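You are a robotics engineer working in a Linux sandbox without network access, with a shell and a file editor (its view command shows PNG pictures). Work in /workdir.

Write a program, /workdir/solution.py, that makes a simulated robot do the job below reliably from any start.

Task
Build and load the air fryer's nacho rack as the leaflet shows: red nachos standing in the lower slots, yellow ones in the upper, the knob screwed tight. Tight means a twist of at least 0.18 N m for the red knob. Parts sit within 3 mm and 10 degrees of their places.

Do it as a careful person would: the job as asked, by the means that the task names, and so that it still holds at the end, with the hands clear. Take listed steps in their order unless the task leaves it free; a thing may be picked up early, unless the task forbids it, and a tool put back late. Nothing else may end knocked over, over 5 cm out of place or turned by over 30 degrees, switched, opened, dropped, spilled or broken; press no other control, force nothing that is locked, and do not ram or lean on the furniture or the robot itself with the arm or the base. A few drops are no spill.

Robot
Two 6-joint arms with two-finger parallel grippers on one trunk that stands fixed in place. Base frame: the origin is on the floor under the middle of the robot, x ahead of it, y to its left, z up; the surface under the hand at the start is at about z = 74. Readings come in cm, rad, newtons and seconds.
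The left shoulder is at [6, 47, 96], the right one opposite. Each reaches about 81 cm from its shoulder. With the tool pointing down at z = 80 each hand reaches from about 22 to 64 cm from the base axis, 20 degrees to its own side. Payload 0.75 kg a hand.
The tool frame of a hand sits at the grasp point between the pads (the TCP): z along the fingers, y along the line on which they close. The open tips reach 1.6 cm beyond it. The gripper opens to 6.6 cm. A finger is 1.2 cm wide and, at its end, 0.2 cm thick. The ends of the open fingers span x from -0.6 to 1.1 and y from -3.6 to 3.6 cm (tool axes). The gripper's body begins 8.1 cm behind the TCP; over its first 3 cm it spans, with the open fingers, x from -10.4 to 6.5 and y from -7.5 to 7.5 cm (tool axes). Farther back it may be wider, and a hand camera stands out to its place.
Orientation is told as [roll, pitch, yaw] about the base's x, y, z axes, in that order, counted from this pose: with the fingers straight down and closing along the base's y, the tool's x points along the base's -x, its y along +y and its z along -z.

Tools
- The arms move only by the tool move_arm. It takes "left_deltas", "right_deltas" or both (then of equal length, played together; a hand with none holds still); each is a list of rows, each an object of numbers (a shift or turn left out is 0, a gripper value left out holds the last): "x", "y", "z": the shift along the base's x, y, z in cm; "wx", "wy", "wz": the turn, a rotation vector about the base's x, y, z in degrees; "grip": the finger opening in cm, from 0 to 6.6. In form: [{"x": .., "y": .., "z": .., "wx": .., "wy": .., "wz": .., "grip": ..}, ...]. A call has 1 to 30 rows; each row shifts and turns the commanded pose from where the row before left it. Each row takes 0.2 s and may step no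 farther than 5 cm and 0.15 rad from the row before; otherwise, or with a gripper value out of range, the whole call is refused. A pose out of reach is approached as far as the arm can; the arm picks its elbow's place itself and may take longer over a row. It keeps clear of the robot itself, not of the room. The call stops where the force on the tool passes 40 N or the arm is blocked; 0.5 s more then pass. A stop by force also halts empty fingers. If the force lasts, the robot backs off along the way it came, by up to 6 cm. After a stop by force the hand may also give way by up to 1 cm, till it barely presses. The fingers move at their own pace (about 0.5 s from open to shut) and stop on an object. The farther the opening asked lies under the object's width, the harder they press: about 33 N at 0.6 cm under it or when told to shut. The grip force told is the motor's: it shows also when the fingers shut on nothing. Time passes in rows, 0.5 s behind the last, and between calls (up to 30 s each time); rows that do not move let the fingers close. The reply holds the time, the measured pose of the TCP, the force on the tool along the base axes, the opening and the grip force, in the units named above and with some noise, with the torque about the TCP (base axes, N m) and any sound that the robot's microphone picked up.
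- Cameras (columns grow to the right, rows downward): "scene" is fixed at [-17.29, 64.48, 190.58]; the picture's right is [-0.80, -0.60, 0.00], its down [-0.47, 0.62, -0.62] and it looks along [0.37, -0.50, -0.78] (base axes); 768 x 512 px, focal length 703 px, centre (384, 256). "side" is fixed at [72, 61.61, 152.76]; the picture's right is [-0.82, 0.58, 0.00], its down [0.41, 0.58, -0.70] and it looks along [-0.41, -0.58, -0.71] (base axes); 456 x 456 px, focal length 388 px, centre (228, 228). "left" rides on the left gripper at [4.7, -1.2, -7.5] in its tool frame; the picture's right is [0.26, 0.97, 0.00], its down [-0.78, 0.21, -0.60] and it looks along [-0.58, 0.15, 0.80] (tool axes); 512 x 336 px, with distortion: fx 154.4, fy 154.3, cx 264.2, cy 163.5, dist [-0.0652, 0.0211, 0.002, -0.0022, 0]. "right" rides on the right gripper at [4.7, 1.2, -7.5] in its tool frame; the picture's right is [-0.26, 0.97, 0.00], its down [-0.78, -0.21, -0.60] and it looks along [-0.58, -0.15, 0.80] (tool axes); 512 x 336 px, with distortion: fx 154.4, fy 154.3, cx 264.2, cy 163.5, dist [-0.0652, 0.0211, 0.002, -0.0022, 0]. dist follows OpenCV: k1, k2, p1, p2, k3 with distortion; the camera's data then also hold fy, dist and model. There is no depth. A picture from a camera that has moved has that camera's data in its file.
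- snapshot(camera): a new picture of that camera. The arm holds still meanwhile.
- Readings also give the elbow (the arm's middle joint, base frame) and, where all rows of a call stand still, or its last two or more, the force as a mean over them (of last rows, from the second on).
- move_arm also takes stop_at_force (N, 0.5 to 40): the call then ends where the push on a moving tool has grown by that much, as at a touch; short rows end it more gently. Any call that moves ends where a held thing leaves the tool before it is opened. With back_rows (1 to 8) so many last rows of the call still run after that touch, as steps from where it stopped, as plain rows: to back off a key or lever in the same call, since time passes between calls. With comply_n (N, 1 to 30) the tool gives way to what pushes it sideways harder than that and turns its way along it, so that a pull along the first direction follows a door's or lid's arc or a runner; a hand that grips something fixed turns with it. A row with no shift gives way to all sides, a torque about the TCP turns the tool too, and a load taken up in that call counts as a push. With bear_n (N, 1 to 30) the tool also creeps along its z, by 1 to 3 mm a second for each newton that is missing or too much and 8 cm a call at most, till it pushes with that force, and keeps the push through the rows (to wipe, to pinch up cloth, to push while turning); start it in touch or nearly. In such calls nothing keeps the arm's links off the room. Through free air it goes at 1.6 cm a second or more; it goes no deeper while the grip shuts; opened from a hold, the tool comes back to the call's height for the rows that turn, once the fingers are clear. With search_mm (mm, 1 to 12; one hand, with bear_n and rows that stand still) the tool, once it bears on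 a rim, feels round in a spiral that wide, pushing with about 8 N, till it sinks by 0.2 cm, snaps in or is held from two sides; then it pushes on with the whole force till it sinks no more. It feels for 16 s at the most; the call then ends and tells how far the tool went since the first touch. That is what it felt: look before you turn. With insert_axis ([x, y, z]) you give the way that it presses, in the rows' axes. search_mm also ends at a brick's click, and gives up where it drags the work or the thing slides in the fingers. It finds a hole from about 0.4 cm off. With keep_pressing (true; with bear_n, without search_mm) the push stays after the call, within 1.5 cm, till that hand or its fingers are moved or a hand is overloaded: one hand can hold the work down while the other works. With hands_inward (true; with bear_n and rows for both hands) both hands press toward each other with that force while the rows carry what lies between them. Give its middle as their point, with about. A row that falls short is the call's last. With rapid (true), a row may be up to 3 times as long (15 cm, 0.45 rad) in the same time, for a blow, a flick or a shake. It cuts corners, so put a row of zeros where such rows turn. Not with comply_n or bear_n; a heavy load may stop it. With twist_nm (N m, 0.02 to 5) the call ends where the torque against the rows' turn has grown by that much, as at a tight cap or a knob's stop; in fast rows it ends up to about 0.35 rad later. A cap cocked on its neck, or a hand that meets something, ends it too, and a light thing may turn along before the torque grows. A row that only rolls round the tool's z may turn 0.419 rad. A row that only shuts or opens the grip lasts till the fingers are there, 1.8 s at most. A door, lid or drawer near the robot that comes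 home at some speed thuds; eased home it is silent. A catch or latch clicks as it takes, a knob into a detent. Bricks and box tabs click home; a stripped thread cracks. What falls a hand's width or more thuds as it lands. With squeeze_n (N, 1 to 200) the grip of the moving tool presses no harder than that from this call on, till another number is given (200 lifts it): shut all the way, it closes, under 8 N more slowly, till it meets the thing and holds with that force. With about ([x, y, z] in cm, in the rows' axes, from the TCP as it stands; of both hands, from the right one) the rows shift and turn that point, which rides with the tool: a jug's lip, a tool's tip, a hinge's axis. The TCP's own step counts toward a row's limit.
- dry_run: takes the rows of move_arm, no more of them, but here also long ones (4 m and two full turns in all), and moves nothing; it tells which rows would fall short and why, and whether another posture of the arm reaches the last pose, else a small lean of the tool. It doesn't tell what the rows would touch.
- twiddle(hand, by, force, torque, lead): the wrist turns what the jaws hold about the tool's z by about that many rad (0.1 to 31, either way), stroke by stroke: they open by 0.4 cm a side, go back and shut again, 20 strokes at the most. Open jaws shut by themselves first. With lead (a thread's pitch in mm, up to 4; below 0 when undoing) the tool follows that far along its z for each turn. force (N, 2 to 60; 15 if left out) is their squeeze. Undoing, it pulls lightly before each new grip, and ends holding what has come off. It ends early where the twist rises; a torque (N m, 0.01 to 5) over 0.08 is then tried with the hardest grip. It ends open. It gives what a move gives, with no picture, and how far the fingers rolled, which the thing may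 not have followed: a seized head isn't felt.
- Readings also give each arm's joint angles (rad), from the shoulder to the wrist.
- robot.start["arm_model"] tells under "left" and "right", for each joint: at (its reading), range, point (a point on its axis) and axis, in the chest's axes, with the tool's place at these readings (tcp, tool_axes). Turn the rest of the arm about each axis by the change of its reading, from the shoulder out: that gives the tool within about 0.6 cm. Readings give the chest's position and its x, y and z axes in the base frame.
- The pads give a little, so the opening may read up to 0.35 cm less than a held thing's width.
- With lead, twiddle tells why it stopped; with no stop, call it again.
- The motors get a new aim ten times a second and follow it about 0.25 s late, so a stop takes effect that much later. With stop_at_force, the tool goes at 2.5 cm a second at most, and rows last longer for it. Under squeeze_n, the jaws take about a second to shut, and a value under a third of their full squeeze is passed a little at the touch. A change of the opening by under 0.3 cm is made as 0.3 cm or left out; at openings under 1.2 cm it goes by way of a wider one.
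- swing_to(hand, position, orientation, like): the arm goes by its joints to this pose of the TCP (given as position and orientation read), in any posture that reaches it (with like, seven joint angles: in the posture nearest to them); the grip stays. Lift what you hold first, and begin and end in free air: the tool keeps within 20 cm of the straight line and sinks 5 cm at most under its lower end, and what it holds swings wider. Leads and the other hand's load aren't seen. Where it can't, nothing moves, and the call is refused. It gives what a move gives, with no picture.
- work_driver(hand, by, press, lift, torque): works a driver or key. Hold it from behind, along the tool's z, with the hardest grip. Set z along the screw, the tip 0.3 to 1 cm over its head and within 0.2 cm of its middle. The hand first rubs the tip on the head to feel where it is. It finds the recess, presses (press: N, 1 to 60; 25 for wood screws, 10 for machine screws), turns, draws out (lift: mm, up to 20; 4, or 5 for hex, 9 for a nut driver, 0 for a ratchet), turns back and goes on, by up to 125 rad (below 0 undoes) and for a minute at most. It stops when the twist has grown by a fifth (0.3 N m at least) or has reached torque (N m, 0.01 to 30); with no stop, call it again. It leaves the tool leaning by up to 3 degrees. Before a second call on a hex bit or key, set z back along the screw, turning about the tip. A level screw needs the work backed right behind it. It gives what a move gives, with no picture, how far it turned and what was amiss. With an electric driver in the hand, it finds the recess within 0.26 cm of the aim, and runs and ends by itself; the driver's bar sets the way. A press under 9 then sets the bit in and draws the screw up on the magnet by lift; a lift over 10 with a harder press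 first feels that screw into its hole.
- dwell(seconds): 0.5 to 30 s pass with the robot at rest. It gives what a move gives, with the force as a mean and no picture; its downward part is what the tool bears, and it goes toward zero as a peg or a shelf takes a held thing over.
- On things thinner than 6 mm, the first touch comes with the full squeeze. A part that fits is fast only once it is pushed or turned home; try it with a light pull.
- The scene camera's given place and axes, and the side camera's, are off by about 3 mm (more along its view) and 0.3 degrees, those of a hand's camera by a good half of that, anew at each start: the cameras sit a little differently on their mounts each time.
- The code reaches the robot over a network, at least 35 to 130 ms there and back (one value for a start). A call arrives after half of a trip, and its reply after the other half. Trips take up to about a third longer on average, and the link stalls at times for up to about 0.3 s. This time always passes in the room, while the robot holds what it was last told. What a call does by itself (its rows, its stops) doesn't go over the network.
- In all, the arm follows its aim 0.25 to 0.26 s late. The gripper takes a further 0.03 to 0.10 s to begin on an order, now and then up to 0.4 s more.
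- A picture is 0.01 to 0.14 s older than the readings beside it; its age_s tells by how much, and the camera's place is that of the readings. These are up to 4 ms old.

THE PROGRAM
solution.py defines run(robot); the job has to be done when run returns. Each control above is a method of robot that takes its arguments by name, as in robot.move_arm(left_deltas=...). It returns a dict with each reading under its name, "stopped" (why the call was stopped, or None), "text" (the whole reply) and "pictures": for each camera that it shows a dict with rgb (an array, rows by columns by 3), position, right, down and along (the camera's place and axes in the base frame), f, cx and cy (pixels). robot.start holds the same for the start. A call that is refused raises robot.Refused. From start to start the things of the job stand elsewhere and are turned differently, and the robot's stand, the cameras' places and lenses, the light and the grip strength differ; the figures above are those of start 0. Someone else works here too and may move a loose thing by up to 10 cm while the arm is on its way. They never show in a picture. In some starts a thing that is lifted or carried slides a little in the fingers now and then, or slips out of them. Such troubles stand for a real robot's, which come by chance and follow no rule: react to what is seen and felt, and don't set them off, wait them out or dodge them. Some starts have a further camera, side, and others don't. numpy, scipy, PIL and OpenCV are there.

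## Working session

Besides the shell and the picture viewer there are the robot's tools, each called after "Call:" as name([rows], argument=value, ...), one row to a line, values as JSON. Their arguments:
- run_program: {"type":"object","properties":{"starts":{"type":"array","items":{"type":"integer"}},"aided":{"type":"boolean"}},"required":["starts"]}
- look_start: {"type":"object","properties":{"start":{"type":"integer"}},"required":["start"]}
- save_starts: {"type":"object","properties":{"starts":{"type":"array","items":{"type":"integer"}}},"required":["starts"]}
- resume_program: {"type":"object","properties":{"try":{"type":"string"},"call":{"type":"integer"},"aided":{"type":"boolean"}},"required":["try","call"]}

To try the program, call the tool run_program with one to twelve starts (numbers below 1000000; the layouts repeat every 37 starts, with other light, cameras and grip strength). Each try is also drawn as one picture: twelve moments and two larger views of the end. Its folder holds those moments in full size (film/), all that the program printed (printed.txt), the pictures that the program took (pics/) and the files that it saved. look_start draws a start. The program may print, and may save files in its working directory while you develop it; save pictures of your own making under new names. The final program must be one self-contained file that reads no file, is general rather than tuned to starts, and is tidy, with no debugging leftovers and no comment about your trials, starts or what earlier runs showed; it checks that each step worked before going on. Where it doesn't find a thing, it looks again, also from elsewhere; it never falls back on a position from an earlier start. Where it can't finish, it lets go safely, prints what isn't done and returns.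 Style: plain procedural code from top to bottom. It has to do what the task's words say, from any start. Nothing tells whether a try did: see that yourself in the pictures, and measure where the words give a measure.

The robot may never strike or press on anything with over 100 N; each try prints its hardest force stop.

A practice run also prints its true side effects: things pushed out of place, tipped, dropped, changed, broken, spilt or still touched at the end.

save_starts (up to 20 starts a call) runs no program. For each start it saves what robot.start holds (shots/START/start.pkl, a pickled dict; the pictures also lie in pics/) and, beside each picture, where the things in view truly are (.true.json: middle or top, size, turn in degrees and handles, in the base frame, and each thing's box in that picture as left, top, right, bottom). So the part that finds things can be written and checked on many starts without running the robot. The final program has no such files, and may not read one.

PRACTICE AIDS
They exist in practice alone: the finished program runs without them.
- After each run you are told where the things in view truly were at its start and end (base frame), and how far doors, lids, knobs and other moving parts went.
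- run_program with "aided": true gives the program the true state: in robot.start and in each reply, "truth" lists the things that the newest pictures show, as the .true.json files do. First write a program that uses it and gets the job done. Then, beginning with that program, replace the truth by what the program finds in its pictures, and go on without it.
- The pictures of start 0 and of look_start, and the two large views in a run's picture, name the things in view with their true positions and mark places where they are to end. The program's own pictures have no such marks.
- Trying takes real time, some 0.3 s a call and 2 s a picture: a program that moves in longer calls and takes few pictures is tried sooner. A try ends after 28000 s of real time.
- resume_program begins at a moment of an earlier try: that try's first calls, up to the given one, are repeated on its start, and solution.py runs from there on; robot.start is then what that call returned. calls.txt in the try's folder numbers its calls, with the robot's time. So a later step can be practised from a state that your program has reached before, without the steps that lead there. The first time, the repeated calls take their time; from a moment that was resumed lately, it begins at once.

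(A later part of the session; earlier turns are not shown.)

```bash
cd /workdir; cat src/g_nacho.py src/h_run.py
```

```text
# ---------------------------------------------------------------- the nachos

NACHO_PINCH, NACHO_WIDTH = 2.7, 0.3
BY_THE_TIP = 1.0  # so much higher, a nacho tips toward the fingers as they shut and does not jolt its rack
LIGHT_PINCH = 0.15  # the opening that holds a nacho with a few newtons; told to shut, the fingers would snap onto it
HOVER, BRITTLE, RACK_PLAY = 3.5, 9.0, 7.66 * DEG


def slot_pose(holder, k):
    pose = holder.pose @ holder.slots[k]
    return placed(*pose[:3, 3], yaw_of(pose))


def slot_grip(arm, holder, k, lean, pinch=NACHO_PINCH):
    """The better of the two ways to hold a nacho in a slot: its cost and the tool's pose in the slot's frame."""
    best = np.inf, None
    for flip in (0, np.pi):
        grip = pinch_at((0, 0, pinch), flip, lean)
        grasp = slot_pose(holder, k) @ grip
        if comfortable(arm, grasp, 57.6) and comfortable(arm, shift(z=HOVER) @ grasp):
            cost = awkwardness(arm, grasp, holder.opening, [job.pan, arm.stand]) + holder.trouble[k]
            if cost < best[0]:
                best = cost, grip
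    return best


def plan_nacho(arm, sources, targets):
    """The cheapest move from one of some slots to one of others, each given as holder and number, or None."""
    best = 60.0, None
    for lean in np.arange(0, 35, 2) * DEG:
        if lean / DEG > best[0] or not sources or not targets:
            break
        ends = [min(((*slot_grip(arm, *slot, lean), slot) for slot in slots), key=lambda end: end[0])
                for slots in (sources, targets)]
        cost = ends[0][0] + ends[1][0] + lean / DEG
        if cost < best[0]:
            best = cost, SimpleNamespace(arm=arm, lean=lean, source=ends[0][2], target=ends[1][2], cost=cost,
                                         grips=(ends[0][1], ends[1][1]))
    return best[1]


def see_nacho(views, colour, pose, holder=None, others=(), spread=(0.4, 0.08, 0.03, 0.04, 0.02, 0.02)):
    """How a nacho stands off the given pose, or None. In a holder it may be tipped or astray; the others hide it."""
    paint = hiding(PAINTS[colour], [apply(other, NACHO) for other in others])
    starts = [(1.0, pose)]
    if holder:
        starts = [(weight, pose @ stray @ turn(x=side * holder.tilt)) for side in (0, -1, 1)
                  for weight, strays in ((1.0, [shift()]), (0.85, holder.strays)) for stray in strays]
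    _, seen, share, count = max(((weight, *fit(views, paint, [NACHO], start, spread, (5, 3, 2, 1.5)))
                                 for weight, start in starts), key=lambda found: found[0] * found[3])
    if VERBOSE: print('  nacho', six(inv(pose) @ seen), round(share, 2), count) #DEV
    return inv(pose) @ seen if share > 0.22 and count > 8 else None


def look_at_slot(arm, holder, k, grip):
    """Hover over a slot and look at it. grip is the tool's pose down there, in the slot's frame."""
    for just_found in (False, True):
        hover = shift(z=HOVER) @ slot_pose(holder, k) @ grip
        if not reaches(arm, hover, REACH + 0.8):
            return None
        travel(arm, hover, rest=1)
        view = look(arm)
        if see_again(holder, view) or just_found:
            return view
        locate(arm, holder)


def grip_in_slot(arm, grasp, width, force=FIRM):
    """Go down from the hover, gently since nachos break, and grip one or a slot's walls. Returns whether it holds."""
    opening = arm.opening
    if lower(arm, grasp, 0.5, BRITTLE) < 0.3 and shut_on(arm, width, force):
        if VERBOSE: print('  took', arm.opening, err(arm, grasp)) #DEV
        return True
    print('MISSED', DEV.n, width, arm.opening, err(arm, grasp)) #DEV
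    leave_slot(arm, opening)
    return False


def pinch_nacho(arm, grasp):
    """Go down from the hover and pinch a nacho lightly. Returns whether the tool got there."""
    arrived = lower(arm, grasp, 0.5, BRITTLE) < 0.3
    if arrived:
        squeeze(arm, GENTLE, LIGHT_PINCH)
        if VERBOSE: print('  pinched', DEV.n, arm.opening, DEV.last[arm.side + '_finger_force'], err(arm, grasp)) #DEV
    return arrived


def leave_slot(arm, opening):
    open_to(arm, opening)
    glide(arm, shift(z=2.5) @ where(arm) @ shift(z=-2.0), speed=10.0, rest=1)


def take_nacho(arm, holder, k, grip):
    """Take the nacho out of a slot. Returns its pose in the hand, or None."""
    open_to(arm, holder.opening)
    view = look_at_slot(arm, holder, k, grip)
    if view is None:
        return None
    pose = slot_pose(holder, k)
    seen = see_nacho([view], holder.load[k], pose, holder, (), (0.4, 0.15, 0.03, 0.04, 0.02, 0.02))
    if seen is not None:
        pose = pose @ shift(*seen[:2, 3])
    elif not holder.trouble[k]:
        return None
    higher = BY_THE_TIP if holder is job.tier else 0.0
    if pinch_nacho(arm, pose @ shift(z=higher) @ grip):
        held = inv(where(arm)) @ pose
        glide(arm, shift(z=2.5) @ where(arm), speed=8.0)
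        squeeze(arm, FIRM)
        if holds(arm, NACHO_WIDTH):
            return shift(y=-apply(held, (0, 0, NACHO_PINCH + higher))[1]) @ held
    print('MISSED', DEV.n, arm.opening) #DEV
    leave_slot(arm, holder.opening)
    return None


def feel_slide(arm, slot, held):
    """Touch the held nacho down across a slot's walls, since it may have slid. Returns its pose in the hand."""
    across = slot @ turn(z=30 * DEG * np.sign(inverse(arm, slot @ inv(held))[5])) @ inv(held)
    glide(arm, shift(z=HOVER) @ across, speed=8.0, rest=1)
    slide = max(lower(arm, across, 0.4, BRITTLE) - WALL_HEIGHT, 0.0)
    print('SLIDE', DEV.n, round(slide, 2)) #DEV
    held = inv(where(arm)) @ shift(z=-slide) @ where(arm) @ held
    glide(arm, shift(z=2.0) @ where(arm), speed=6.0)
    return held


def set_nacho(arm, holder, k, grip, held, colour):
    """Stand the held nacho in a slot and let go. Returns whether it went in."""
    flip = turn(z=np.pi * round(yaw_of(grip @ held) / np.pi))
    for attempt in range(6):
        view = look_at_slot(arm, holder, k, flip @ inv(held))
        if view is None:
            return False
        seen = see_nacho([view], colour, view.tool @ held, None, (), (0.3, 0.15, 0.1, 0.002, 0.02, 0.002))
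        aside = shift(y=(0.0 if seen is None else seen[1, 3]) + (0, 0, 0.12, -0.12, 0.2, -0.2)[attempt])
        seated = slot_pose(holder, k) @ flip @ inv(held @ aside)
        left = lower(arm, seated, 0.5, BRITTLE)
        if VERBOSE: print('  set', err(arm, seated)) #DEV
        if left < 0.8 and apart(where(arm)[:3, 3], seated[:3, 3]) < 0.5:
            if left > 0.45: print('SLID', DEV.n, round(left, 2)) #DEV
            leave_slot(arm, holder.opening)
            return True
        print('NOT IN', DEV.n, round(left, 2)) #DEV
        glide(arm, shift(z=2.5) @ where(arm), speed=6.0)
        held = feel_slide(arm, slot_pose(holder, k) @ flip, held)
    return False


def move_nacho(move):
    """Carry a nacho from slot to slot; if it does not go in, put it back. Returns whether it has arrived."""
    arm, (source, i), (target, j) = move.arm, move.source, move.target
    colour = source.load[i]
    print('nacho', DEV.n, arm.side, colour, source.name, i, '->', j, 'lean', round(move.lean / DEG), 'cost', round(move.cost, 1)) #DEV
    try:
        held = take_nacho(arm, source, i, move.grips[0])
        if held is None:
            source.trouble[i] += 6
            return False
        source.load[i] = None
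        if set_nacho(arm, target, j, move.grips[1], held, colour):
            target.load[j] = colour
            return True
        target.trouble[j] += 6
        need(set_nacho(arm, source, i, move.grips[0], held, colour), "a nacho went into no slot")
        source.load[i] = colour
    except Dropped:
        source.load[i] = None
        look(arm); mark('drop%d' % DEV.n) #DEV
    return False


def hover_over_nacho(arm, k):
    """Bring the open hand over a slot of the topmost rack. Returns the grip in the slot's frame, or None."""
    move = plan_nacho(arm, [(job.tier, k)], [(job.tier, k)])
    open_to(arm, job.tier.opening)
    return move.grips[0] if move and look_at_slot(arm, job.tier, k, move.grips[0]) else None


def centre_nacho(arm, k, along):
    """Slide a nacho, which stands so far from its slot's middle, back to the middle."""
    grip = hover_over_nacho(arm, k)
    slot = slot_pose(job.tier, k)
    if grip is None:
        return
    if pinch_nacho(arm, slot @ shift(along, 0, BY_THE_TIP) @ grip):
        goal = shift(*-along * slot[:3, 0]) @ where(arm)
        for _ in range(4):
            if VERBOSE: print('  adjust', DEV.n, gap(where(arm), goal)[:3] @ slot[:3, :3], arm.force) #DEV
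            if abs(gap(where(arm), goal)[:3] @ slot[:3, 0]) > 0.07:
                drive(arm, [without_reversing(arm, goal)], rest=2)
        bear(arm, 0.0)
        squeeze(arm, GENTLE, 0.9)
    leave_slot(arm, job.tier.opening)


def right_nacho(arm, k):
    """Stand a tipped nacho upright: the fingers close in on its tip without gripping it."""
    grip = hover_over_nacho(arm, k)
    if grip is not None:
        if lower(arm, slot_pose(job.tier, k) @ shift(z=1.1) @ grip, 0.5, BRITTLE) < 0.3:
            squeeze(arm, GENTLE, 0.7)
        leave_slot(arm, job.tier.opening)


def inspect_tier(arm):
    """See which nachos stand in the topmost rack. Returns how each stands off its place, None where it is not seen."""
    tier, views = job.tier, []
    open_to(arm, WIDE)
    for aside in (-65, 0, 65, -35, 35, -80, 80):
        if len(views) == 0 or abs(aside) not in (0, 65):
            locate(arm, tier)
        middle = apply(tier.pose, (0, 0, 2.2))
        travel(arm, vantage(arm, middle, 19, bearing(arm.shoulder, middle) + aside * DEG, 30 * DEG), rest=1)
        view = look(arm)
        if see_again(tier, view):
            view.pose = inv(tier.pose) @ view.pose
            views.append(view)
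        if len(views) == 3:
            break
    need(views, "the nachos in the rack could not be seen")
    tier.load = [nacho_colour(views, slot, tier.tilt) for slot in tier.slots]
    stances = []
    for slot, colour in zip(tier.slots, tier.load):
        others = [other for other, there in zip(tier.slots, tier.load) if there and other is not slot]
        stances.append(see_nacho(views, colour, slot, tier, others) if colour else None)
    print('inspect', DEV.n, len(views), [None if s is None else (round(float(s[0, 3]), 2), round(turn_of(s)[0] / DEG)) for s in stances], true_radii(), [t['yaw'] for t in truth('pan') + truth('rack')]) #DEV
    return stances


def turn_tier(arm, angle):
    """Turn the topmost rack on the post: the fingers shut gently on a slot's walls, where these should be.

    Returns how far it has turned, or None if the walls were not gripped.
    """
    tier, before = job.tier, yaw_of(job.tier.pose)
    k = np.argmin([slot_grip(arm, tier, k, 0)[0] + 0.2 * apart(arm.shoulder, slot_pose(tier, k)[:3, 3])
                   for k in range(8)])
    grip = slot_grip(arm, tier, k, 0)[1]
    open_to(arm, tier.opening)
    gripped = grip is not None and look_at_slot(arm, tier, k, shift(x=1.1) @ grip) is not None
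    if gripped:
        slot = tier.pose @ turn(z=angle) @ tier.slots[k]
        walls = placed(*apply(slot, (1.1, 0, 1.3 - NACHO_PINCH)), yaw_of(slot))
        gripped = grip_in_slot(arm, walls @ grip, WALL_WIDTH, GENTLE)
    if gripped:
        leave_slot(arm, tier.opening)
    else:
        tier.trouble[k] += 1
        bring_pan(arm)
    locate(arm, tier)
    print('turn', DEV.n, gripped, round(angle / DEG, 1), round(wrap(yaw_of(tier.pose) - before) / DEG, 1), [t['yaw'] for t in truth('pan') + truth('rack')]) #DEV
    return wrap(yaw_of(tier.pose) - before) if gripped else None


def centre_tier(arm):
    """Turn the topmost rack square with the pan. It has some play on the post, whose end tells where square is."""
    tier = job.tier
    locate(arm, tier)
    bring_pan(arm)
    for _ in range(12):
        if tier.square is None or apart(tier.square[:3, 3], tier.pose[:3, 3]) > 0.8:
            turned = turn_tier(arm, 5 * DEG)
            if turned is not None and turned < 2 * DEG:
                tier.square = tier.pose @ turn(z=-RACK_PLAY)
            continue
        askew = wrap(yaw_of(tier.square) - yaw_of(tier.pose), 45 * DEG)
        if abs(askew) < (1.2 if tier.foot == BOSS else 1.8) * DEG:
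            return
        turn_tier(arm, np.clip(askew, -5 * DEG, 5 * DEG))


def read_stand(arm):
    """See which nachos are in the arm's stand."""
    stand, views = arm.stand, []
    open_to(arm, WIDE)
    locate(arm, stand)
    for along in (-6, 5):
        across = yaw_of(stand.pose) - side_of(arm) * 75 * DEG
        travel(arm, vantage(arm, apply(stand.pose, (along, 0, 2)), 17, across), rest=1)
        views.append(look(arm))
        see_again(stand, views[-1])
    stand.load = [nacho_colour(views, slot_pose(stand, k), stand.tilt) for k in range(8)]
    print('stand', arm.side, six(stand.pose), stand.load) #DEV


def slide_stand(arm, distance):
    """Slide the arm's stand along its length, by the nacho in its nearest slot or by that slot's walls.

    On the way back that end is raised a little, since it may hang over the table's edge and catch there.
    """
    stand = arm.stand
    pinch, width = (NACHO_PINCH - 0.4, NACHO_WIDTH) if stand.load[0] else (0.85, WALL_WIDTH)
    grip = min((slot_grip(arm, stand, 0, lean * DEG, pinch) for lean in (0, 10, 20)), key=lambda grip: grip[0])[1]
    need(grip is not None, "the nacho stand is out of reach")
    open_to(arm, stand.opening)
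    if look_at_slot(arm, stand, 0, grip) and grip_in_slot(arm, slot_pose(stand, 0) @ grip, width):
        start, raised = where(arm), shift(z=0.8 * (distance > 0))
        end = shift(*distance * stand.pose[:3, 0]) @ start
        with suppress(Dropped):
            glide(arm, raised @ start, raised @ end, speed=4.0, rest=1)
            if VERBOSE: print('  stand slid', err(arm, end)) #DEV
            lower(arm, shift(z=start[2, 3] - where(arm)[2, 3]) @ where(arm))
        stand.pose = shift(*where(arm)[:2, 3] - start[:2, 3]) @ stand.pose
        leave_slot(arm, stand.opening)
    locate(arm, stand)


def draw_stand(arm):
    """Draw the stand nearer, if the arm does not reach all of its nachos."""
    read_stand(arm)
    if arm.stand.home is None:
        arm.stand.home = arm.stand.pose
    for _ in range(3):
        ahead, aside = apply(inv(arm.stand.pose), arm.shoulder)[:2] - arm.stand.slots[7][:2, 3]
        excess = -ahead - np.sqrt(57.0 ** 2 - max(abs(aside) - 3, 8) ** 2)
        print('excess', excess) #DEV
        if excess < 0:
            return
        slide_stand(arm, -excess - 0.6)


def return_stand(arm):
    """Push the stand back to where it was."""
    for _ in range(6):
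        distance = (inv(arm.stand.pose) @ arm.stand.home)[0, 3]
        print('stand off by', distance) #DEV
        if distance < 1.5:
            return
        slide_stand(arm, distance)
    raise Unfinished("the %s stand does not slide back" % arm.side)


def next_move(main, colour):
    """The next move that brings a nacho of that colour into an empty slot of the topmost rack, or None.

    The other arm goes first, since it reaches only the slots on its side. Where those that it reaches well are
    too few, the main arm moves nachos on from them.
    """
    other, tier = next(arm for arm in job.arms if arm is not main), job.tier
    empty, full = ([(tier, k) for k in range(8) if bool(tier.load[k]) == filled] for filled in (False, True))
    stock = {arm.side: [(arm.stand, k) for k in range(8) if arm.stand.load[k] == colour] for arm in job.arms}
    direct, blocked = (plan_nacho(other, stock[other.side], slots) for slots in (empty, full))
    if blocked and (direct is None or direct.cost > blocked.cost + 12):
        direct = plan_nacho(main, [blocked.target], empty) or direct
    return direct or plan_nacho(main, stock[main.side], empty)


def fill_tier(main, colour):
    """Stand a nacho of that colour in each slot of the topmost rack, upright and in the slot's middle."""
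    tier = job.tier
    for rounds_left in range(13, -1, -1):
        for _ in range(24):
            move = next_move(main, colour)
            if move is None:
                break
            if not move_nacho(move):
                read_stand(move.arm)
                inspect_tier(main)
                bring_pan(main)
        if not job.knob.foot:
            centre_tier(main)
        stances = inspect_tier(main)
        if tier.load != [colour] * 8:
            for arm in job.arms:
                draw_stand(arm)
            bring_pan(main)
            continue
        alongs = [0.0 if stance is None else stance[0, 3] for stance in stances]
        shifted = [k for k in range(8) if abs(alongs[k]) > (0.15 if rounds_left > 7 else 0.23)]
        tipped = [k for k in range(8) if stances[k] is None or abs(turn_of(stances[k])[0]) > 4.5 * DEG]
        print('fix', shifted, tipped) #DEV
        if not shifted and all(stances[k] is not None and rounds_left < 2 for k in tipped):
            print("The %s nachos stand within %.1f mm of their slots' middles; %d of them lean."
                  % (colour, 10 * max(map(abs, alongs)), len(tipped)))
            return
        for k in shifted:
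            centre_nacho(main, k, alongs[k])
        for k in [] if shifted else tipped:
            right_nacho(main, k)
    raise Unfinished("the %s nachos are not all in place" % colour)


# ---------------------------------------------------------------- the job

def withdraw():
    """Let go of whatever is still held, and take both hands away."""
    for arm in job.arms:
        if arm.holding:
            arm.holding = 0.0
            lower(arm, shift(z=job.table + 1.7 - where(arm)[2, 3]) @ where(arm), 0.6, BRITTLE)
            let_go(arm, arm.opening)
        park(arm)


def run(robot):
    to_do = ["pan", "lower rack", "riser", "red nachos", "upper rack", "knob", "yellow nachos", "stands back in place"]

    def done():
        print("done:", to_do.pop(0))
        mark(str(8 - len(to_do))) #DEV

    begin(robot)
    try:
        survey()
        main = nearer_arm(job.knob.pose)
        other = next(arm for arm in job.arms if arm is not main)
        job.main = main; mark('survey') #DEV
        bring_pan(main)
        done()
        put_on_post(main, main.rack)
        bring_pan(main)
        done()
        put_on_post(nearer_arm(job.riser.pose), job.riser)
        done()
        clear_knob()
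        for arm in job.arms:
            draw_stand(arm)
        centre_tier(main)
        fill_tier(main, "red")
        done()
        if apart(other.shoulder, job.pan.pose[:3, 3]) > 68.4:
            bring_pan(other, 65.0)
        put_on_post(other, other.rack)
        centre_tier(main)
        done()
        screw_knob(main)
        done()
        fill_tier(main, "yellow")
        done()
        for arm in job.arms:
            return_stand(arm)
        done()
    except (Unfinished, robot.Refused) as trouble:
        print("UNFINISHED", trouble, DEV.n) #DEV
        print("Not done: %s; %s." % (", ".join(to_do), trouble))
    withdraw()
```

```bash
cd /workdir; cat src/f_stack.py
```

```text
# ---------------------------------------------------------------- stacking on the post

def find_post(arm, by_touch):
    """Find how the square post is turned: as the rack on it, or by touch.

    The jaws come closest when they lie flat on two of the post's sides.
    """
    pan, felt, turns = job.pan, [], np.arange(90) * DEG
    locate(arm, pan)
    for _ in range(12):
        grasp = plan_grip(arm, pan, pan.pose[:3, 3], 0.0, step=90)[1]
        need(grasp is not None, "the pan is out of reach")
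        if not felt:
            seen = look_closely(arm, pan, grasp)
            if seen and not by_touch:
                pan.pose = placed(*pan.pose[:3, 3], yaw_of(job.tier.pose))
                return
            if not seen or take_part(arm, pan, grasp) is None:
                locate(arm, pan)
                continue
        else:
            glide(arm, grasp)
            if not shut_on(arm, pan.width):
                felt = []
                let_go(arm, pan.width)
                continue
        felt = felt[-1:] + [(yaw_of(where(arm)), arm.opening)]
        print('feel', round(felt[-1][0] / DEG), arm.opening) #DEV
        middle = apply(where(arm) @ in_fingers(arm, shift(z=pan.pinch) @ pan.pose), (0, 0, 0))
        open_to(arm, pan.width + 2)
        if felt[-1][1] < 0.83:
            pan.pose = placed(*middle[:2], pan.pose[2, 3], felt[-1][0])
            glide(arm, shift(z=4) @ where(arm))
            if look_closely(arm, pan, grasp):
                return
            felt = []
            continue
        misfit = sum(weight * (0.8 * (abs(np.cos(turns - yaw)) + abs(np.sin(turns - yaw))) - 0.05 - width) ** 2
                     for weight, (yaw, width) in zip((3, 1), felt[::-1]))
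        pan.pose = placed(*middle[:2], pan.pose[2, 3], turns[misfit.argmin()])
    raise Unfinished("the pan's post was not found")


def sink(arm, goal, step, slack=0.55, guided=-np.inf):
    """Lower the tool to the goal; where the held part rests on an edge, stir it till it goes on."""
    left = lower(arm, goal, step, guided=guided)
    for radius in (0.12, 0.2, 0.3, 0.4):
        if left < slack:
            break
        print('wiggle', DEV.n, radius, err(arm, goal), arm.force) #DEV
        wiggle(arm, radius, 0.4 * radius)
        if where(arm)[2, 3] - goal[2, 3] < left - 0.15:
            bear(arm, 1.0)
            left = lower(arm, shift(*(where(arm) - goal)[:2, 3]) @ goal, step, guided=guided)
    if arm.force[2] > 8:
        bear(arm, 0.7)
    return left < slack


def slide_on(arm, seated, seat):
    """Lower a held part over the post till the tool is at its seated pose. Returns whether it got there."""
    stages = (TIP + 0.15, 0.5), (SHOULDER + 0.15, 0.4), (SHOULDER - 1.0, 0.3), (seat, 0.9)
    return all(sink(arm, shift(z=height - seat) @ seated, step, guided=0.8 if height == seat else -np.inf)
               for height, step in stages)


def try_on_post(arm, part, seat):
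    """Take a part and slide it down the post, till its foot is at the given height. Returns whether it got there."""
    locate(arm, part)
    foot, rise = job.pan.pose[:3, 3] + (0, 0, seat), TIP + 1.5 - seat
    grasp = plan_grip(arm, part, foot, rise)[1]
    need(grasp is not None, "the %s is out of reach" % part.name)
    if not look_closely(arm, part, grasp):
        return False
    twist = yaw_of(job.pan.pose) - yaw_of(part.pose) if part.name == "rack" else None
    cost, grasp, end = plan_grip(arm, part, foot, rise, twist)
    need(cost < np.inf, "the %s is out of reach" % part.name)
    print('put', part.name, arm.side, round(cost, 1), six(grasp @ DOWN), six(end @ DOWN)) #DEV
    held = take_part(arm, part, grasp)
    if held is None:
        return False
    grasp = where(arm)
    travel(arm, shift(z=rise) @ end, rest=1, speed=14.0)
    view = look(arm)
    held = in_hand(view, part, held)
    yaw = yaw_of(view.tool @ held)
    if twist is not None:
        yaw += wrap(yaw_of(job.pan.pose) - yaw, 90 * DEG)
    if part is not job.riser or see_again(job.tier, view):
        seated = placed(*job.pan.pose[:2, 3], foot[2], yaw)
        if slide_on(arm, seated @ inv(held), seat):
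            part.pose = seated
            let_go(arm, part.width)
            return True
        glide(arm, shift(z=rise) @ end, speed=5.0)
    set_down(arm, part, held, grasp)
    recover(arm, part)
    return False


def put_on_post(arm, part):
    """Put a rack or the riser on the post, on top of what is there."""
    seat = job.pan.height if job.tier else BOSS
    for attempt in range(5):
        if part.name == "rack":
            find_post(arm, attempt > 0 or job.tier is None)
        else:
            locate(arm, job.pan)
        try:
            if try_on_post(arm, part, seat):
                break
        except Dropped:
            recover(arm, part)
    else:
        raise Unfinished("the %s did not go on the post" % part.name)
    job.loose = [other for other in job.loose if other is not part]
    part.foot, job.pan.height = seat, seat + part.height
    if part.name == "rack":
        part.square, job.tier = job.tier and job.tier.square, part
        locate(arm, part)
        print('tier', six(part.pose)) #DEV
        need(abs(part.pose[2, 3] - job.table - seat) < 0.55, "the rack is not seated")
    if part is job.riser:
        job.pan.pinch = SHOULDER - 0.25
    elif seat > BOSS:
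        job.pan.pinch, job.pan.width = seat + part.pinch, part.width


# ---------------------------------------------------------------- the knob

THREAD, TIGHT, PRESS = 0.55, 0.26, 2.5


def caught(arm):
    """Pull lightly. Returns whether what the hand holds is fast."""
    bear(arm, 0.0)
    before = where(arm)
    glide(arm, shift(z=1.3) @ before, speed=3.0, rest=1)
    bear(arm, 0.0)
    print('caught?', DEV.n, where(arm)[2, 3] - before[2, 3]) #DEV
    return where(arm)[2, 3] < before[2, 3] + 0.25


def set_knob(arm):
    """Take the knob and set it on the post's threaded tip. Returns its pose in the hand, or None.

    If it slides in the fingers on the way, or does not go on, it is put back on the table.
    """
    knob, seat = job.knob, job.pan.height
    locate(arm, job.pan)
    bring_pan(arm)
    foot = job.pan.pose[:3, 3] + (0, 0, seat + THREAD)
    locate(arm, knob)
    cost, grasp, end = plan_grip(arm, knob, foot, 2.0, step=45, most=0)
    print('knob', arm.side, round(cost, 1)) #DEV
    if cost > 20:
        carry(arm, knob, side_spot(arm, knob, [foot]))
        return None
    held = take_part(arm, knob, grasp) if look_closely(arm, knob, grasp) else None
    if held is None:
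        return None
    grasp = where(arm)
    travel(arm, shift(z=2.0) @ end, rest=1)
    view = look(arm)
    gripped, held = held, in_hand(view, knob, held)
    if abs(gap(gripped, held)[2]) < 0.35 and see_again(job.tier, view):
        resting = placed(*job.pan.pose[:2, 3], foot[2], yaw_of(view.tool @ held))
        lower(arm, shift(z=TIP + 0.15 - seat - THREAD) @ resting @ inv(held), 0.5)
        if sink(arm, resting @ inv(held), 0.25, 0.4, guided=0.4) or caught(arm):
            print('knob rests', err(arm, resting @ inv(held))) #DEV
            knob.pose = resting
            return inv(where(arm)) @ resting
        glide(arm, shift(z=2.0) @ where(arm), speed=5.0)
    set_down(arm, knob, held, grasp)
    recover(arm, knob)
    return None


def clear_knob():
    """Move the knob away from the pan, if the hand could not take it there without touching the racks."""
    knob, middle = job.knob, job.pan.pose[:3, 3]
    if apart(knob.pose[:3, 3], middle) < 15:
        arm = nearer_arm(knob.pose)
        carry(arm, knob, side_spot(arm, knob, [middle]))


def regrip_knob(arm):
    """Grip the knob on the post anew, with the wrist turned far back. Returns its pose in the hand, or None."""
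    knob = job.knob
    for _ in range(3):
        yaw = bearing(arm.shoulder, knob.pose[:3, 3]) + 125 * DEG
        grasp = pinch_at(apply(knob.pose, (0, 0, knob.pinch)), yaw + wrap(yaw_of(knob.pose) - yaw, 45 * DEG), 0)
        held = take_part(arm, knob, grasp, GENTLE) if look_closely(arm, knob, grasp) else None
        if held is not None:
            return held
        locate(arm, job.pan)
        bring_pan(arm)
        knob.pose = placed(*job.pan.pose[:2, 3], knob.pose[2, 3], yaw_of(knob.pose))
    return None


def tighten(arm, friction):
    """Turn on in small steps. Returns whether the twist has come up to TIGHT."""
    bear(arm, PRESS)
    twists = [0.0, 0.0]
    while len(twists) < 16 and np.mean(twists[-3:]) < TIGHT:
        roll(arm, 1.5 * DEG, 1, rest=3)
        twists.append(arm.twist - friction)
    print('tighten', np.array(twists[2:]), 'friction', round(friction, 2)) #DEV
    print("The knob bears a twist of %.2f N m." % np.mean(twists[-3:]))
    return np.mean(twists[-3:]) >= TIGHT


def turn_knob(arm, held):
    """Screw the knob down stroke by stroke, pressing so that the pan stays. Returns whether it is tight.

    As long as the hand keeps well over the knob, it only turns back, by whole flats, for the next stroke.
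    A twist counts only while the fingers are clear of the rack's hub.
    """
    knob, frictions, seat = job.knob, [], job.pan.pose[2, 3] + job.pan.height
    for _ in range(20):
        squeeze(arm, FIRM)
        bear(arm, PRESS)
        roll(arm, 0.1, 1, rest=3)
        frictions.append(arm.twist)
        before = where(arm)
        tight = (roll(arm, 2.55 - arm.q[5], 30, twist_nm=0.12) and where(arm)[2, 3] > seat + FINGER_END + 0.3
                 and tighten(arm, max(np.median(frictions), 0.03)) and where(arm)[2, 3] > seat + FINGER_END)
        after, pose = where(arm), where(arm) @ held
        knob.pose = placed(*pose[:2, 3], max(pose[2, 3], seat), yaw_of(pose))
        steady = apart(before[:3, 3], after[:3, 3]) < 0.3 and -after[2, 2] > np.cos(2 * DEG)
        print('stroke', DEV.n, 'q5', round(arm.q[5], 2), six(knob.pose), 'over seat', round(pose[2, 3] - seat, 2), 'moved', round(apart(before[:3, 3], after[:3, 3]), 2), 'tilt', round(np.arccos(-after[2, 2]) / DEG, 1), round(frictions[-1], 2), arm.opening, steady) #DEV
        ease_off(arm)
        squeeze(arm, GENTLE)
        if steady and not tight:
            open_to(arm, knob.width + 1.2)
            roll(arm, -45 * DEG * ((arm.q[5] + 2.5) // (45 * DEG)), 16)
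            above = where(arm)[2, 3] - PINCH - knob.pose[2, 3] - knob.pinch
            print('above', round(above, 2)) #DEV
            if -0.4 < above < 0.6 and shut_on(arm, knob.width, GENTLE):
                held = in_fingers(arm, knob.pose)
                continue
        let_go(arm, knob.width)
        held = None if tight else regrip_knob(arm)
        if held is None:
            return tight
    let_go(arm, knob.width)
    raise Unfinished("the knob does not come tight")


def screw_knob(arm):
    """Screw the knob on the post, tight."""
    knob = job.knob
    for _ in range(6):
        try:
            held = set_knob(arm)
            if held is None:
                continue
            job.loose = [other for other in job.loose if other is not knob]
            knob.foot, job.top = job.pan.height, job.pan.height + knob.height
            if turn_knob(arm, held):
                break
        except Dropped:
            pass
        knob.foot = 0.0
        recover(arm, knob)
    else:
        raise Unfinished("the knob did not go on the post")
    job.pan.pinch, job.pan.width = knob.foot + knob.pinch, knob.width
    view = locate(arm, job.pan)[-1]
    see_again(knob, view)
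    print('knob over seat', knob.pose[2, 3] - job.pan.pose[2, 3] - knob.foot) #DEV
    need(knob.pose[2, 3] - job.pan.pose[2, 3] < knob.foot + 0.4, "the knob is tight but not down on the rack")
```

```bash
cd /workdir; cat src/e_hand.py; cat mk.sh
```

```text
# ---------------------------------------------------------------- gripping and carrying

PINCH, FINGER_END = 1.0, 1.6
DECK_FRONT, DECK_TOP = 17.8, 84.0
HOUSING = np.r_[[(x, y, -8.1) for x in np.linspace(-10.4, 6.5, 12) for y in np.linspace(-7.5, 7.5, 9)],
                [(x, y, z) for x, z in ((6.5, -6.2), (5.2, -6.6), (4.0, -7.0)) for y in (-3, -1.5, 0, 1.5, 3)]]


def pinch_at(point, yaw, lean):
    """The tool's pose that has the point between the fingers' ends."""
    return tool_at(point, yaw, lean) @ shift(z=-PINCH)


def comfortable(arm, pose, reach=REACH):
    q = inverse(arm, pose)
    return reaches(arm, pose, reach) and 0.33 < q[4] < 2.1 and abs(q[3]) < 1.85 and abs(q[5]) < 2.9


def at_cells(field, points):
    """The values that a map of the table has under the points."""
    cells = np.rint((points - job.floor.points[0, 0]) / CELL).astype(int).clip(0, len(field) - 1)
    return field[cells[..., 0], cells[..., 1]]


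def awkwardness(arm, pose, opening, without):
    """What counts against a grip: a wrist turned far round, and a hand near the table or the things on it."""
    fingers = np.concatenate([(FINGER + (0, opening / 2, 0)) * (1, side, 1) for side in (-1, 1)])
    points = apply(pose, np.r_[fingers, HOUSING])
    post = (*job.pan.pose[:2, 3], 0.3 if job.top == TIP else 1.4, job.table + job.top)
    things = np.array(obstacles(without) + [post])
    beside = np.linalg.norm(points[:, None, :2] - things[:, :2], axis=2) - things[:, 2]
    foreign = at_cells(job.floor.room, points) + 0.3 * (points[:, 2] - job.table)
    deck = np.maximum(points[:, 0] - DECK_FRONT, points[:, 2] - DECK_TOP)
    clearance = min(np.maximum(beside, points[:, None, 2] - things[:, 3]).min(), foreign.min(), deck.min(),
                    points[len(fingers):, 2].min() - job.table)
    return 2 * abs(wrap(yaw_of(pose) - bearing(arm.shoulder, pose[:3, 3]))) + 25 * max(0.0, 1.1 - clearance)


def grip_costs(arm, part, foot, lean, yaws, rise):
    """For each yaw, how awkward it is to hold the part with its foot at a place and to raise it from there."""
    poses = [pinch_at(np.add(foot, (0, 0, part.pinch)), yaw, lean) for yaw in yaws]
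    without = [part, job.pan] if foot[2] > job.table + 0.5 else [part]
    return np.array([awkwardness(arm, pose, part.width + 2, without)
                     if comfortable(arm, pose, part.reach) and comfortable(arm, shift(z=rise) @ pose, part.reach)
                     else np.inf for pose in poses])


def plan_grip(arm, part, foot, rise, twist=None, step=10, most=90):
    """The cheapest way to take a part and set it down with its foot at a place: cost, grip here, grip there.

    twist, if given, is the turn that the part must get, up to quarter turns. The grips tried lie step degrees
    apart and lean by most degrees at most. The pan is best slid unturned, and its square post held by the flats.
    """
    yaws, best = yaw_of(part.pose) + np.arange(0, 360, step) * DEG, (np.inf, None, None)
    for lean in np.arange(0, min(part.lean, most) + 1, 2) * DEG:
        if lean / DEG > best[0]:
            break
        costs = (grip_costs(arm, part, part.pose[:3, 3], lean, yaws, min(rise, 4))[:, None]
                 + grip_costs(arm, part, foot, lean, yaws + (twist or 0.0), rise) + lean / DEG)
        if twist is not None:
            costs[abs(wrap(yaws[:, None] - yaws, 90 * DEG)) > DEG] = np.inf
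        if part is job.pan:
            costs += 30 * abs(wrap(yaws[:, None] - yaws)) + 25 * (part.width < 1) * np.sin(2 * (yaws - yaws[0])) ** 2
        i, j = np.unravel_index(costs.argmin(), costs.shape)
        if costs[i, j] < best[0]:
            best = (costs[i, j], pinch_at(part.pose[:3, 3] + (0, 0, part.pinch), yaws[i], lean),
                    pinch_at(np.add(foot, (0, 0, part.pinch)), yaws[j] + (twist or 0.0), lean))
    return best


def look_closely(arm, part, grasp):
    """Look at a part from just above its grip. Returns whether it is still there."""
    open_to(arm, part.width + 2)
    travel(arm, grasp @ shift(z=-3.2), rest=1)
    view = look(arm)
    if not see_again(job.tier if part is job.pan and job.tier else part, view):
        return False
    if part is job.pan and not job.tier:
        see_post(view)
    if part.name == "rack":
        square_up(view, part)
    return True


def close_in(arm, grasp, width, force=FIRM):
    """Go down to a grip from just above it, and shut the fingers. Returns whether they hold a thing of that width."""
    glide(arm, shift(z=1.1) @ grasp, speed=8.0)
    lower(arm, grasp, 0.6)
    if shut_on(arm, width, force):
        if VERBOSE: print('  took', arm.opening, err(arm, grasp)) #DEV
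        return True
    print('MISSED', DEV.n, width, arm.opening, err(arm, grasp)) #DEV
    let_go(arm, width)
    return False


def in_fingers(arm, pose):
    """The pose, in the tool's frame, of a thing that was at a pose and has been gripped about its middle."""
    held = inv(where(arm)) @ pose
    held[1, 3] = 0.0
    return held


def take_part(arm, part, grasp, force=FIRM):
    """Grip a part that the hand is above. Returns its pose in the hand, or None."""
    grasp = shift(*part.pose[:3, 3] + (0, 0, part.pinch) - apply(grasp, (0, 0, PINCH))) @ grasp
    return in_fingers(arm, part.pose) if close_in(arm, grasp, part.width, force) else None


def let_go(arm, width):
    """Open the fingers and draw them back."""
    open_to(arm, min(max(width, arm.opening) + 1.2, WIDE))
    glide(arm, shift(z=2) @ where(arm) @ shift(z=-2.0), speed=10.0, rest=1)


def in_hand(view, part, held):
    """The pose of a held part as a picture shows it, since it may have slid in the fingers."""
    best = 0.45, held
    for slide in (0.0, 0.5, 1.0):
        seen, merit = refit(part, view, shift(z=-slide) @ view.tool @ held, (0.3, 0.3, 0.3, 0.05, 0.05, part.spin / 3))
        if merit - 0.2 * slide > best[0]:
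            best = merit - 0.2 * slide, inv(view.tool) @ seen
    if VERBOSE: print('  in hand', six(inv(held) @ best[1]), best[0]) #DEV
    return best[1]


def whole(part):
    """The bodies of a part, with the knob's shank that hides under its head while it stands."""
    return part.bodies + [tube(1.0, 0, 1.75, 16)] * (part is job.knob)


def on_table(part, pose):
    """The shift up or down that brings a part's lowest point onto the table."""
    return shift(z=job.table - apply(pose, np.vstack(whole(part) + [np.zeros(3)]))[:, 2].min())


def set_down(arm, part, held, *ends):
    """Put a held part on the table, at the first of the tool's poses that it gets down to, and let go."""
    for end in ends:
        travel(arm, shift(z=2.0) @ end, speed=12.0, rest=1)
        held = in_hand(look(arm), part, held)
        if lower(arm, shift(z=-0.1) @ on_table(part, end @ held) @ end, 0.5) < 1.4:
            break
    pose = where(arm) @ held
    part.pose = placed(*pose[:2, 3], job.table, yaw_of(pose))
    let_go(arm, part.width)


def carry(arm, part, spot):
    """Move a small part to a free spot on the table."""
    for _ in range(4):
        locate(arm, part)
        cost, grasp, end = plan_grip(arm, part, spot, 5.0)
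        need(cost < np.inf, "the %s is out of reach" % part.name)
        print('carry', part.name, arm.side, round(cost, 1), six(grasp @ DOWN), six(end @ DOWN)) #DEV
        held = take_part(arm, part, grasp) if look_closely(arm, part, grasp) else None
        if held is None:
            continue
        with suppress(Dropped):
            set_down(arm, part, held, end, where(arm))
        recover(arm, part)
        if apart(part.pose[:3, 3], spot) < 3:
            return
    raise Unfinished("the %s could not be moved" % part.name)


# ---------------------------------------------------------------- fallen parts

def see_posture(arm, part, middle):
    """Look at a spot from two sides. Returns the pose of the part that stands or lies there, or None."""
    views, fits = [], []
    for aside in (-50, 50):
        travel(arm, vantage(arm, middle, 17, bearing(arm.shoulder, middle) + aside * DEG, 25 * DEG), rest=1)
        views.append(look(arm))
    paint, tilts = (wood_paint, (0, 80, 180)) if part is job.knob else (black_paint, (0, 90))
    for tilt in tilts:
        for yaw in np.arange(0, 360 if tilt % 180 else 45, 22.5):
            pose = placed(*middle, yaw * DEG) @ turn(y=tilt * DEG) @ shift(z=-part.height / 2)
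            spread = abs(pose[:3, :3].T) @ np.array([(1, 0.08), (1, 0.08), (0.1, 0.3)])
            pose = on_table(part, pose) @ pose
            fits.append(fit(views, paint, whole(part), pose, spread.T.ravel(), (10, 6, 3, 2, 1.5)))
    pose, _, count = max(fits, key=lambda found: found[2])
    print('posture', DEV.n, [(round(np.arccos(f[0][2, 2]) / DEG), f[2]) for f in fits], apply(pose, (0, 0, part.height / 2)), [(t['centre'], t['tilt']) for t in truth(part.name)]) #DEV
    return pose if count > 32 else None


def find_fallen(arm, part):
    """Look for a small part round its last place, in whichever posture it may rest."""
    last, gaps = part.pose[:3, 3], np.minimum(free_cells(0, [part])[1] + 1, job.floor.edge)
    for distance, within in ((22, 12), (36, 25), (None, 45)):
        if distance is None:
            views = look_over(arm, last)
        else:
            travel(arm, vantage(arm, last, distance), rest=1)
            views = [look(arm)]
        places = find_discs(views, part.colours + [GREY], part.radius, job.table + 1.5, last, within)
        for middle in [middle for middle in places if at_cells(gaps, middle) > 0.3][:3]:
            pose = see_posture(arm, part, middle)
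            if pose is not None:
                return pose
    raise Unfinished("the %s fell and was not found" % part.name)


def plan_tumble(arm, part, spot):
    """The best way to take a fallen part and set it down at a spot, more upright: cost, grip here, grip there."""
    belly, best = apply(part.pose, (0, 0, part.height - 0.9)), (np.inf, None, None)
    belly[2] = max(belly[2], job.table + 1.2)
    for yaw, lean in product(yaw_of(part.pose) + np.arange(0, 360, 45) * DEG, np.arange(-45, 51, 5) * DEG):
        grasp = pinch_at(belly, yaw, lean)
        if abs(grasp[:3, 1] @ part.pose[:3, 2]) > 0.3 or not comfortable(arm, grasp):
            continue
        for side, over in product((-90, 90), (-90, -75, 0, 75, 90)):
            end = pinch_at(spot, bearing(arm.shoulder, spot) + side * DEG, lean + over * DEG)
            rest = end @ inv(grasp) @ part.pose
            end = on_table(part, rest) @ end
            cost = sum(awkwardness(arm, pose, part.width + 2, [part]) + 5 * (1 + pose[2, 2]) for pose in (grasp, end))
            cost += 0.5 * np.arccos(np.clip(rest[2, 2], -1, 1)) / DEG
            if cost < best[0] and comfortable(arm, end):
                best = cost, grasp, end
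    return best


def recover(arm, part):
    """Find a part that has left the hand; stand a small one up again if it has fallen over."""
    open_to(arm, part.width + 2)
    for _ in range(7):
        if job.busy is arm and apart(part.pose[:3, 3], where(arm)[:3, 3]) > 5:
            part.pose = shift(*where(arm)[:2, 3], job.table)
        if part.radius > 2:
            return
        part.pose = find_fallen(arm, part)
        if part.pose[2, 2] > 0.9:
            part.pose = placed(*part.pose[:2, 3], job.table, yaw_of(part.pose))
            return
        if nearer_arm(part.pose) is not arm:
            arm = nearer_arm(part.pose)
            continue
        cost, grasp, end = plan_tumble(arm, part, side_spot(arm, part, [job.pan.pose[:3, 3]]))
        need(cost < np.inf, "the %s fell out of reach" % part.name)
        print('tumble', DEV.n, round(cost, 1), six(grasp @ DOWN), six(end @ DOWN)) #DEV
        open_to(arm, part.width + 2)
        travel(arm, grasp @ shift(z=-3.2), rest=1)
        if close_in(arm, grasp, part.width):
            with suppress(Dropped):
                set_down(arm, part, in_fingers(arm, part.pose), end, where(arm))
    raise Unfinished("the %s could not be stood up again" % part.name)


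# ---------------------------------------------------------------- making room

def free_cells(radius, without):
    """The table's cells, and at each the gap that a disc there leaves to the other things."""
    points = job.floor.points
    gaps = [apart(points.T, thing).T - thing[2] for thing in obstacles(without)]
    return points, np.min(gaps + [job.floor.room, points[..., 0] - DECK_FRONT], 0) - radius


def small_parts():
    return [part for part in job.loose if part.radius < 2]


def pan_route(main, most):
    """Straight legs along which the pan slides to within a distance of the main arm, and also toward the other."""
    points, gaps = free_cells(job.pan.radius, [job.pan] + small_parts())
    gaps = np.minimum(gaps, job.floor.edge - 5.7)
    cost = 0.3 * np.maximum(11 - job.floor.edge, 0) + 1.4 * np.maximum(8.5 - job.floor.edge, 0)
    cost += 0.6 * np.maximum(3 - gaps, 0)
    for arm in job.arms:
        distance = apart(points.T, arm.shoulder).T
        for limit, weight in ((most, 3), (most + 1, 6)) if arm is main else ((57, 1), (67, 3)):
            cost += weight * np.maximum(distance - limit, 0)
    for part in small_parts():
        cost += 1.5 * (apart(points.T, part.pose[:3, 3]).T < 12)
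    route, ends = [job.pan.pose[:3, 3]], points[gaps > 0.8]
    for _ in range(3):
        ways = route[-1] + (ends - route[-1]) * np.linspace(0, 1, 30)[:, None, None]
        open_way = at_cells(gaps, ways).min(0) >= min(0.8, at_cells(gaps, route[-1]) - 0.2)
        gains = np.where(open_way, at_cells(cost, route[-1]) - at_cells(cost, ends), 0)
        gains -= 0.02 * apart(ends.T, route[-1])
        if len(ends) == 0 or gains.max() < 2.5:
            break
        route.append(ends[gains.argmax()])
    return route


def side_spot(arm, part, way):
    """A free place for a small part, well within the arm's reach and away from the pan's way."""
    points, gaps = free_cells(part.radius, [part])
    distance = apart(points.T, arm.shoulder).T
    cost = (4 * np.maximum(4 - gaps, 0) + 0.1 * apart(points.T, part.pose[:3, 3]).T
            + 40 * np.maximum(3.5 - job.floor.edge, 0) + 0.4 * np.maximum(9 - job.floor.edge, 0)
            + 2 * np.maximum(distance - 53, 0) + 2 * np.maximum(28 - distance, 0)
            + 2 * np.maximum(17 - np.min([apart(points.T, point).T for point in way], 0), 0))
    for other in job.arms:
        cost += 100 * (side_of(other) * apply(inv(other.stand.pose), points)[..., 1] > -7)
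    return points[np.unravel_index(cost.argmin(), cost.shape)]


def nearer_arm(pose):
    return min(job.arms, key=lambda arm: apart(arm.shoulder, pose[:3, 3]))


def slide_pan(spot):
    """Slide the pan straight to a spot, by its post or the hub of the upper rack: it is too heavy to lift."""
    arm = min(job.arms, key=lambda arm: plan_grip(arm, job.pan, spot, 0.0)[0])
    expected = job.pan.pose[:3, 3]
    locate(arm, job.pan)
    cost, grasp, end = plan_grip(arm, job.pan, spot, 0.0)
    need(cost < np.inf, "the pan is out of reach")
    if apart(expected, job.pan.pose[:3, 3]) > 2 or not look_closely(arm, job.pan, grasp):
        return
    held = take_part(arm, job.pan, grasp)
    if held is not None:
        print('slide', arm.side, six(grasp @ DOWN), six(end @ DOWN)) #DEV
        with suppress(Dropped):
            glide(arm, shift(z=where(arm)[2, 3] - end[2, 3]) @ end, speed=4.0, rest=1)
        if VERBOSE: print('  slid', err(arm, end), arm.force, arm.opening) #DEV
        pose = where(arm) @ held
        pose = placed(*pose[:2, 3], job.table, yaw_of(pose))
        if job.tier:
            job.tier.pose = pose @ inv(job.pan.pose) @ job.tier.pose
        job.pan.pose = pose
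        let_go(arm, job.pan.width)
        locate(arm, job.pan)


def bring_pan(main, most=54.5):
    """Move the pan to where the arms reach it, and the small parts out of its way.

    Under the upper rack, nachos that a jolt tips over cannot be righted: with it on, the pan moves only if it must.
    """
    for _ in range(12):
        if job.tier and job.tier.foot > BOSS and apart(main.shoulder, job.pan.pose[:3, 3]) < most + 2:
            return
        route = pan_route(main, most)
        print('pan route', np.array(route)[:, :2].round(1).tolist(), np.array([apart(a.shoulder, route[-1]) for a in job.arms]), main.side) #DEV
        if apart(route[0], route[-1]) < 1.2:
            return
        way = np.concatenate([np.linspace(a, b, 12) for a, b in zip(route, route[1:])])
        for part in small_parts():
            if apart(way[2:].T, part.pose[:3, 3]).min() < 11.5:
                arm = nearer_arm(part.pose)
                carry(arm, part, side_spot(arm, part, way))
        slide_pan(route[1])


#!/bin/bash
# usage: mk.sh experiment.py  (dev build)  |  mk.sh  (final build)
cd /workdir
if [ -n "$1" ]; then cat src/[a-z]_*.py | sed 's/^def run(robot)/def real_run(robot)/' | cat - src/dev.py "$@" > solution.py
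else cat src/[a-z]_*.py | grep -v '#DEV' > solution.py; fi
python3 tmp/chk.py solution.py
```

```bash
cd /workdir; cat tmp/ed.py; grep -n "knob " runs/061_start273/out.txt | head -20; awk '/^knob (left|right)/{f=1} f{print; n++} n>45{exit}' runs/061_start273/out.txt
```

```text
def sub(f,a,b,n=1):
    s=open(f).read(); assert s.count(a)>=1,(f,a); assert n==0 or s.count(a)==n,(f,a,s.count(a)); open(f,'w').write(s.replace(a,b))
def cut(f,start,end,new=''):
    s=open(f).read(); i=s.index(start); j=s.index(end,i) if end else len(s); open(f,'w').write(s[:i]+new+s[j:])
A,B,C,D,E,F,G,H=['/workdir/src/%s.py'%n for n in 'a_arm b_see c_cal d_find e_hand f_stack g_nacho h_run'.split()]
140:  refit knob [63.65 10.49 74.   -0.    0.   -9.38] 0.7 14
141:  refit knob [63.68 10.48 74.    0.    0.   29.8 ] 0.65 13
142:  refit knob [63.72 10.34 74.    0.   -0.    1.36] 0.5 3
143:  refit knob [63.63 10.36 74.   -0.    0.   22.22] 0.75 3
144:  refit knob [63.73 10.44 74.   -0.   -0.   -3.41] 0.86 18
145:  refit knob [63.72 10.44 74.   -0.   -0.   25.87] 0.81 17
146:  refit knob [63.3  10.46 74.    0.    0.   -0.  ] 0.0 0
147:  refit knob [63.4  10.22 74.    0.   -0.   23.19] 0.17 1
148:  refit knob [63.69 10.44 74.    0.   -0.   -4.32] 0.97 37
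149:  refit knob [63.71 10.43 74.    0.   -0.   30.9 ] 0.95 37
836:  refit knob [63.68 10.5  74.   -0.   -0.   -5.5 ] 0.93 26
837:  refit knob [63.68 10.51 74.   -0.   -0.   22.93] 0.89 25
838:knob left inf
839:  refit knob [63.7  10.49 74.    0.   -0.   -5.21] 0.93 26
840:  refit knob [63.71 10.5  74.    0.    0.   21.59] 0.89 25
841:carry knob left 30.9 [ 63.29  10.78  76.67  -0.   -30.   -35.21] [ 50.62  19.27  76.67  -0.   -30.   -55.21]
842:  refit knob [63.65 10.57 74.02 -0.   -0.   -6.05] 0.8 36
847:  refit knob [ 51.14  18.45  76.78  -0.51  -1.5  -24.67] 0.93 26
848:  refit knob [ 51.2   18.53  76.29  -0.75  -0.97 -25.57] 0.0 0
849:  refit knob [ 51.2   18.53  75.79  -0.75  -0.97 -25.57] 0.0 0
knob left inf
  refit knob [63.7  10.49 74.    0.   -0.   -5.21] 0.93 26
  refit knob [63.71 10.5  74.    0.    0.   21.59] 0.89 25
carry knob left 30.9 [ 63.29  10.78  76.67  -0.   -30.   -35.21] [ 50.62  19.27  76.67  -0.   -30.   -55.21]
  refit knob [63.65 10.57 74.02 -0.   -0.   -6.05] 0.8 36
  lower 811 0.6 [ 0.1 -0.2  5.3  0.2 -0.1  0.1] [-17.8  13.    4.6] 4.52
  lower 812 0.53 [ 1.1 -2.2  2.2 -0.5 -0.5  0. ] [ 4.2 -4.   3.6] 4.52
  lower 813 0.2 [ 0.3 -0.6  0.4  0.1 -0.3 -0.1] [-2.5  0.7  2.1] 4.52
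  took 2.77 [-1.1  1.1 -2.9  0.5  0.4 -0.3]
  refit knob [ 51.14  18.45  76.78  -0.51  -1.5  -24.67] 0.93 26
  refit knob [ 51.2   18.53  76.29  -0.75  -0.97 -25.57] 0.0 0
  refit knob [ 51.2   18.53  75.79  -0.75  -0.97 -25.57] 0.0 0
  in hand [-0.02 -0.09 -0.01  0.25 -0.54  0.9 ] 0.9285714285714286
  lower 818 0.5 [-0.   0.  24.6 -0.  -0.1 -0.2] [-6.8  3.8  3.7] 2.77
  lower 819 0.5 [-0.6  0.7 18.5  0.2  0.4 -0.1] [-10.    3.8   4.9] 2.77
  lower 820 0.5 [ 0.1 -0.9 14.8 -0.1 -0.3  0.4] [2.9 0.1 3.7] 2.77
  lower 821 0.5 [-1.7  0.1  8.1  0.2  0.4 -0.2] [-10.5   4.3   4.3] 2.77
  lower 822 0.2 [ 1.   0.   6.9 -0.3 -0.2 -0.2] [-6.5  2.4  5.3] 2.77
  lower 823 0.5 [-0.3 -0.4  2.3  0.4 -0.2 -0.1] [-6.8  4.6  4.2] 2.77
  lower 824 0.23 [ 0.5 -0.2  1.  -0.3  0.   0.4] [-9.9  2.3  7. ] 2.77
  lower 825 0.1 [ 0.6 -0.2  1.  -0.2 -0.2 -0.2] [-5.6  1.3  4.6] 2.77
  lower 826 0.1 [ 0.7 -0.6  1.1 -0.3 -0.1 -0.2] [-3.2  1.3  5.7] 2.77
  lower 827 0.11 [ 1.  -1.1  0.9  0.1 -0.2  0.4] [1.2 0.7 8.5] 2.77
  lower 828 0.09 [ 0.2 -0.1  1.  -0.1 -0.   0. ] [ 2.4 -3.9  9. ] 2.73
  lower 829 0.1 [ 0.1  0.   1.  -0.1  0.   0. ] [ 4.8 -3.4  9.4] 2.73
  lower 830 0.1 [ 0.2  0.   0.9 -0.1 -0.   0. ] [ 1.9 -0.8 10.8] 2.73
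  lower 831 0.09 [ 0.3 -0.2  0.9  0.  -0.3 -0.4] [ 2.5 -0.2 11.6] 2.73
posture 841 [(1, 53), (4, 57), (80, 8), (82, 21), (81, 18), (81, 11), (80, 13), (70, 30), (69, 37), (69, 37), (78, 14), (77, 16), (80, 11), (82, 17), (81, 21), (78, 21), (80, 14), (79, 12), (179, 19), (179, 23)] [51.07 18.48 75.47] []
  refit rack [40.06  4.79 80.8   0.51 -0.11 57.57] 0.86 265
  refit knob [51.01 18.5  74.   -0.    0.    3.62] 0.81 22
  refit knob [51.03 18.5  74.   -0.   -0.   24.47] 1.0 27
knob left 0.9
  refit knob [50.93 18.56 74.02  0.   -0.   18.92] 0.85 41
  lower 849 0.6 [-0.3  0.4  4.3  0.2  0.1 -0.1] [-0.3 -0.1  4.2] 4.64
  lower 850 0.43 [ 0.2 -0.5  0.8 -0.1 -0.3 -0.2] [ 1.9 -0.9  4.8] 4.64
  lower 851 0.08 [-1.4 -0.3 -1.5  0.   0.2 -0.1] [-16.2   9.6   2.9] 4.64
  lower 852 -0.15 [ 0.6 -0.3 -1.3 -0.1 -0.   0.1] [-15.5   8.7   2.8] 4.64
  took 2.69 [ 2.7 -0.1 -1.4 -0.1 -0.3  0.2]
  refit knob [ 39.85   4.95  85.48   0.44   0.42 -27.42] 0.86 25
  refit knob [ 39.87   4.93  85.45   0.32   0.42 -27.48] 0.93 27
  refit knob [ 40.05   4.74  84.6    1.2    1.5  -29.97] 0.43 12
  in hand [-0.04 -0.07  0.01  0.2  -0.26 -1.1 ] 0.8620689655172413
  refit rack [40.07  4.81 80.76  0.05  0.24 57.6 ] 0.67 171
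  lower 857 0.2 [-0.2 -0.4  9.2  0.2  0.1 -0. ] [-14.   15.9  -2. ] 2.69
  lower 858 0.5 [-0.7  0.6  1.2  0.1  0.  -0.1] [ 5.2 -6.5  4. ] 2.69
  lower 859 0.12 [ 0.3 -1.3  2.8 -0.4 -0.1 -0.1] [-14.1  16.3  -1.4] 2.69
```

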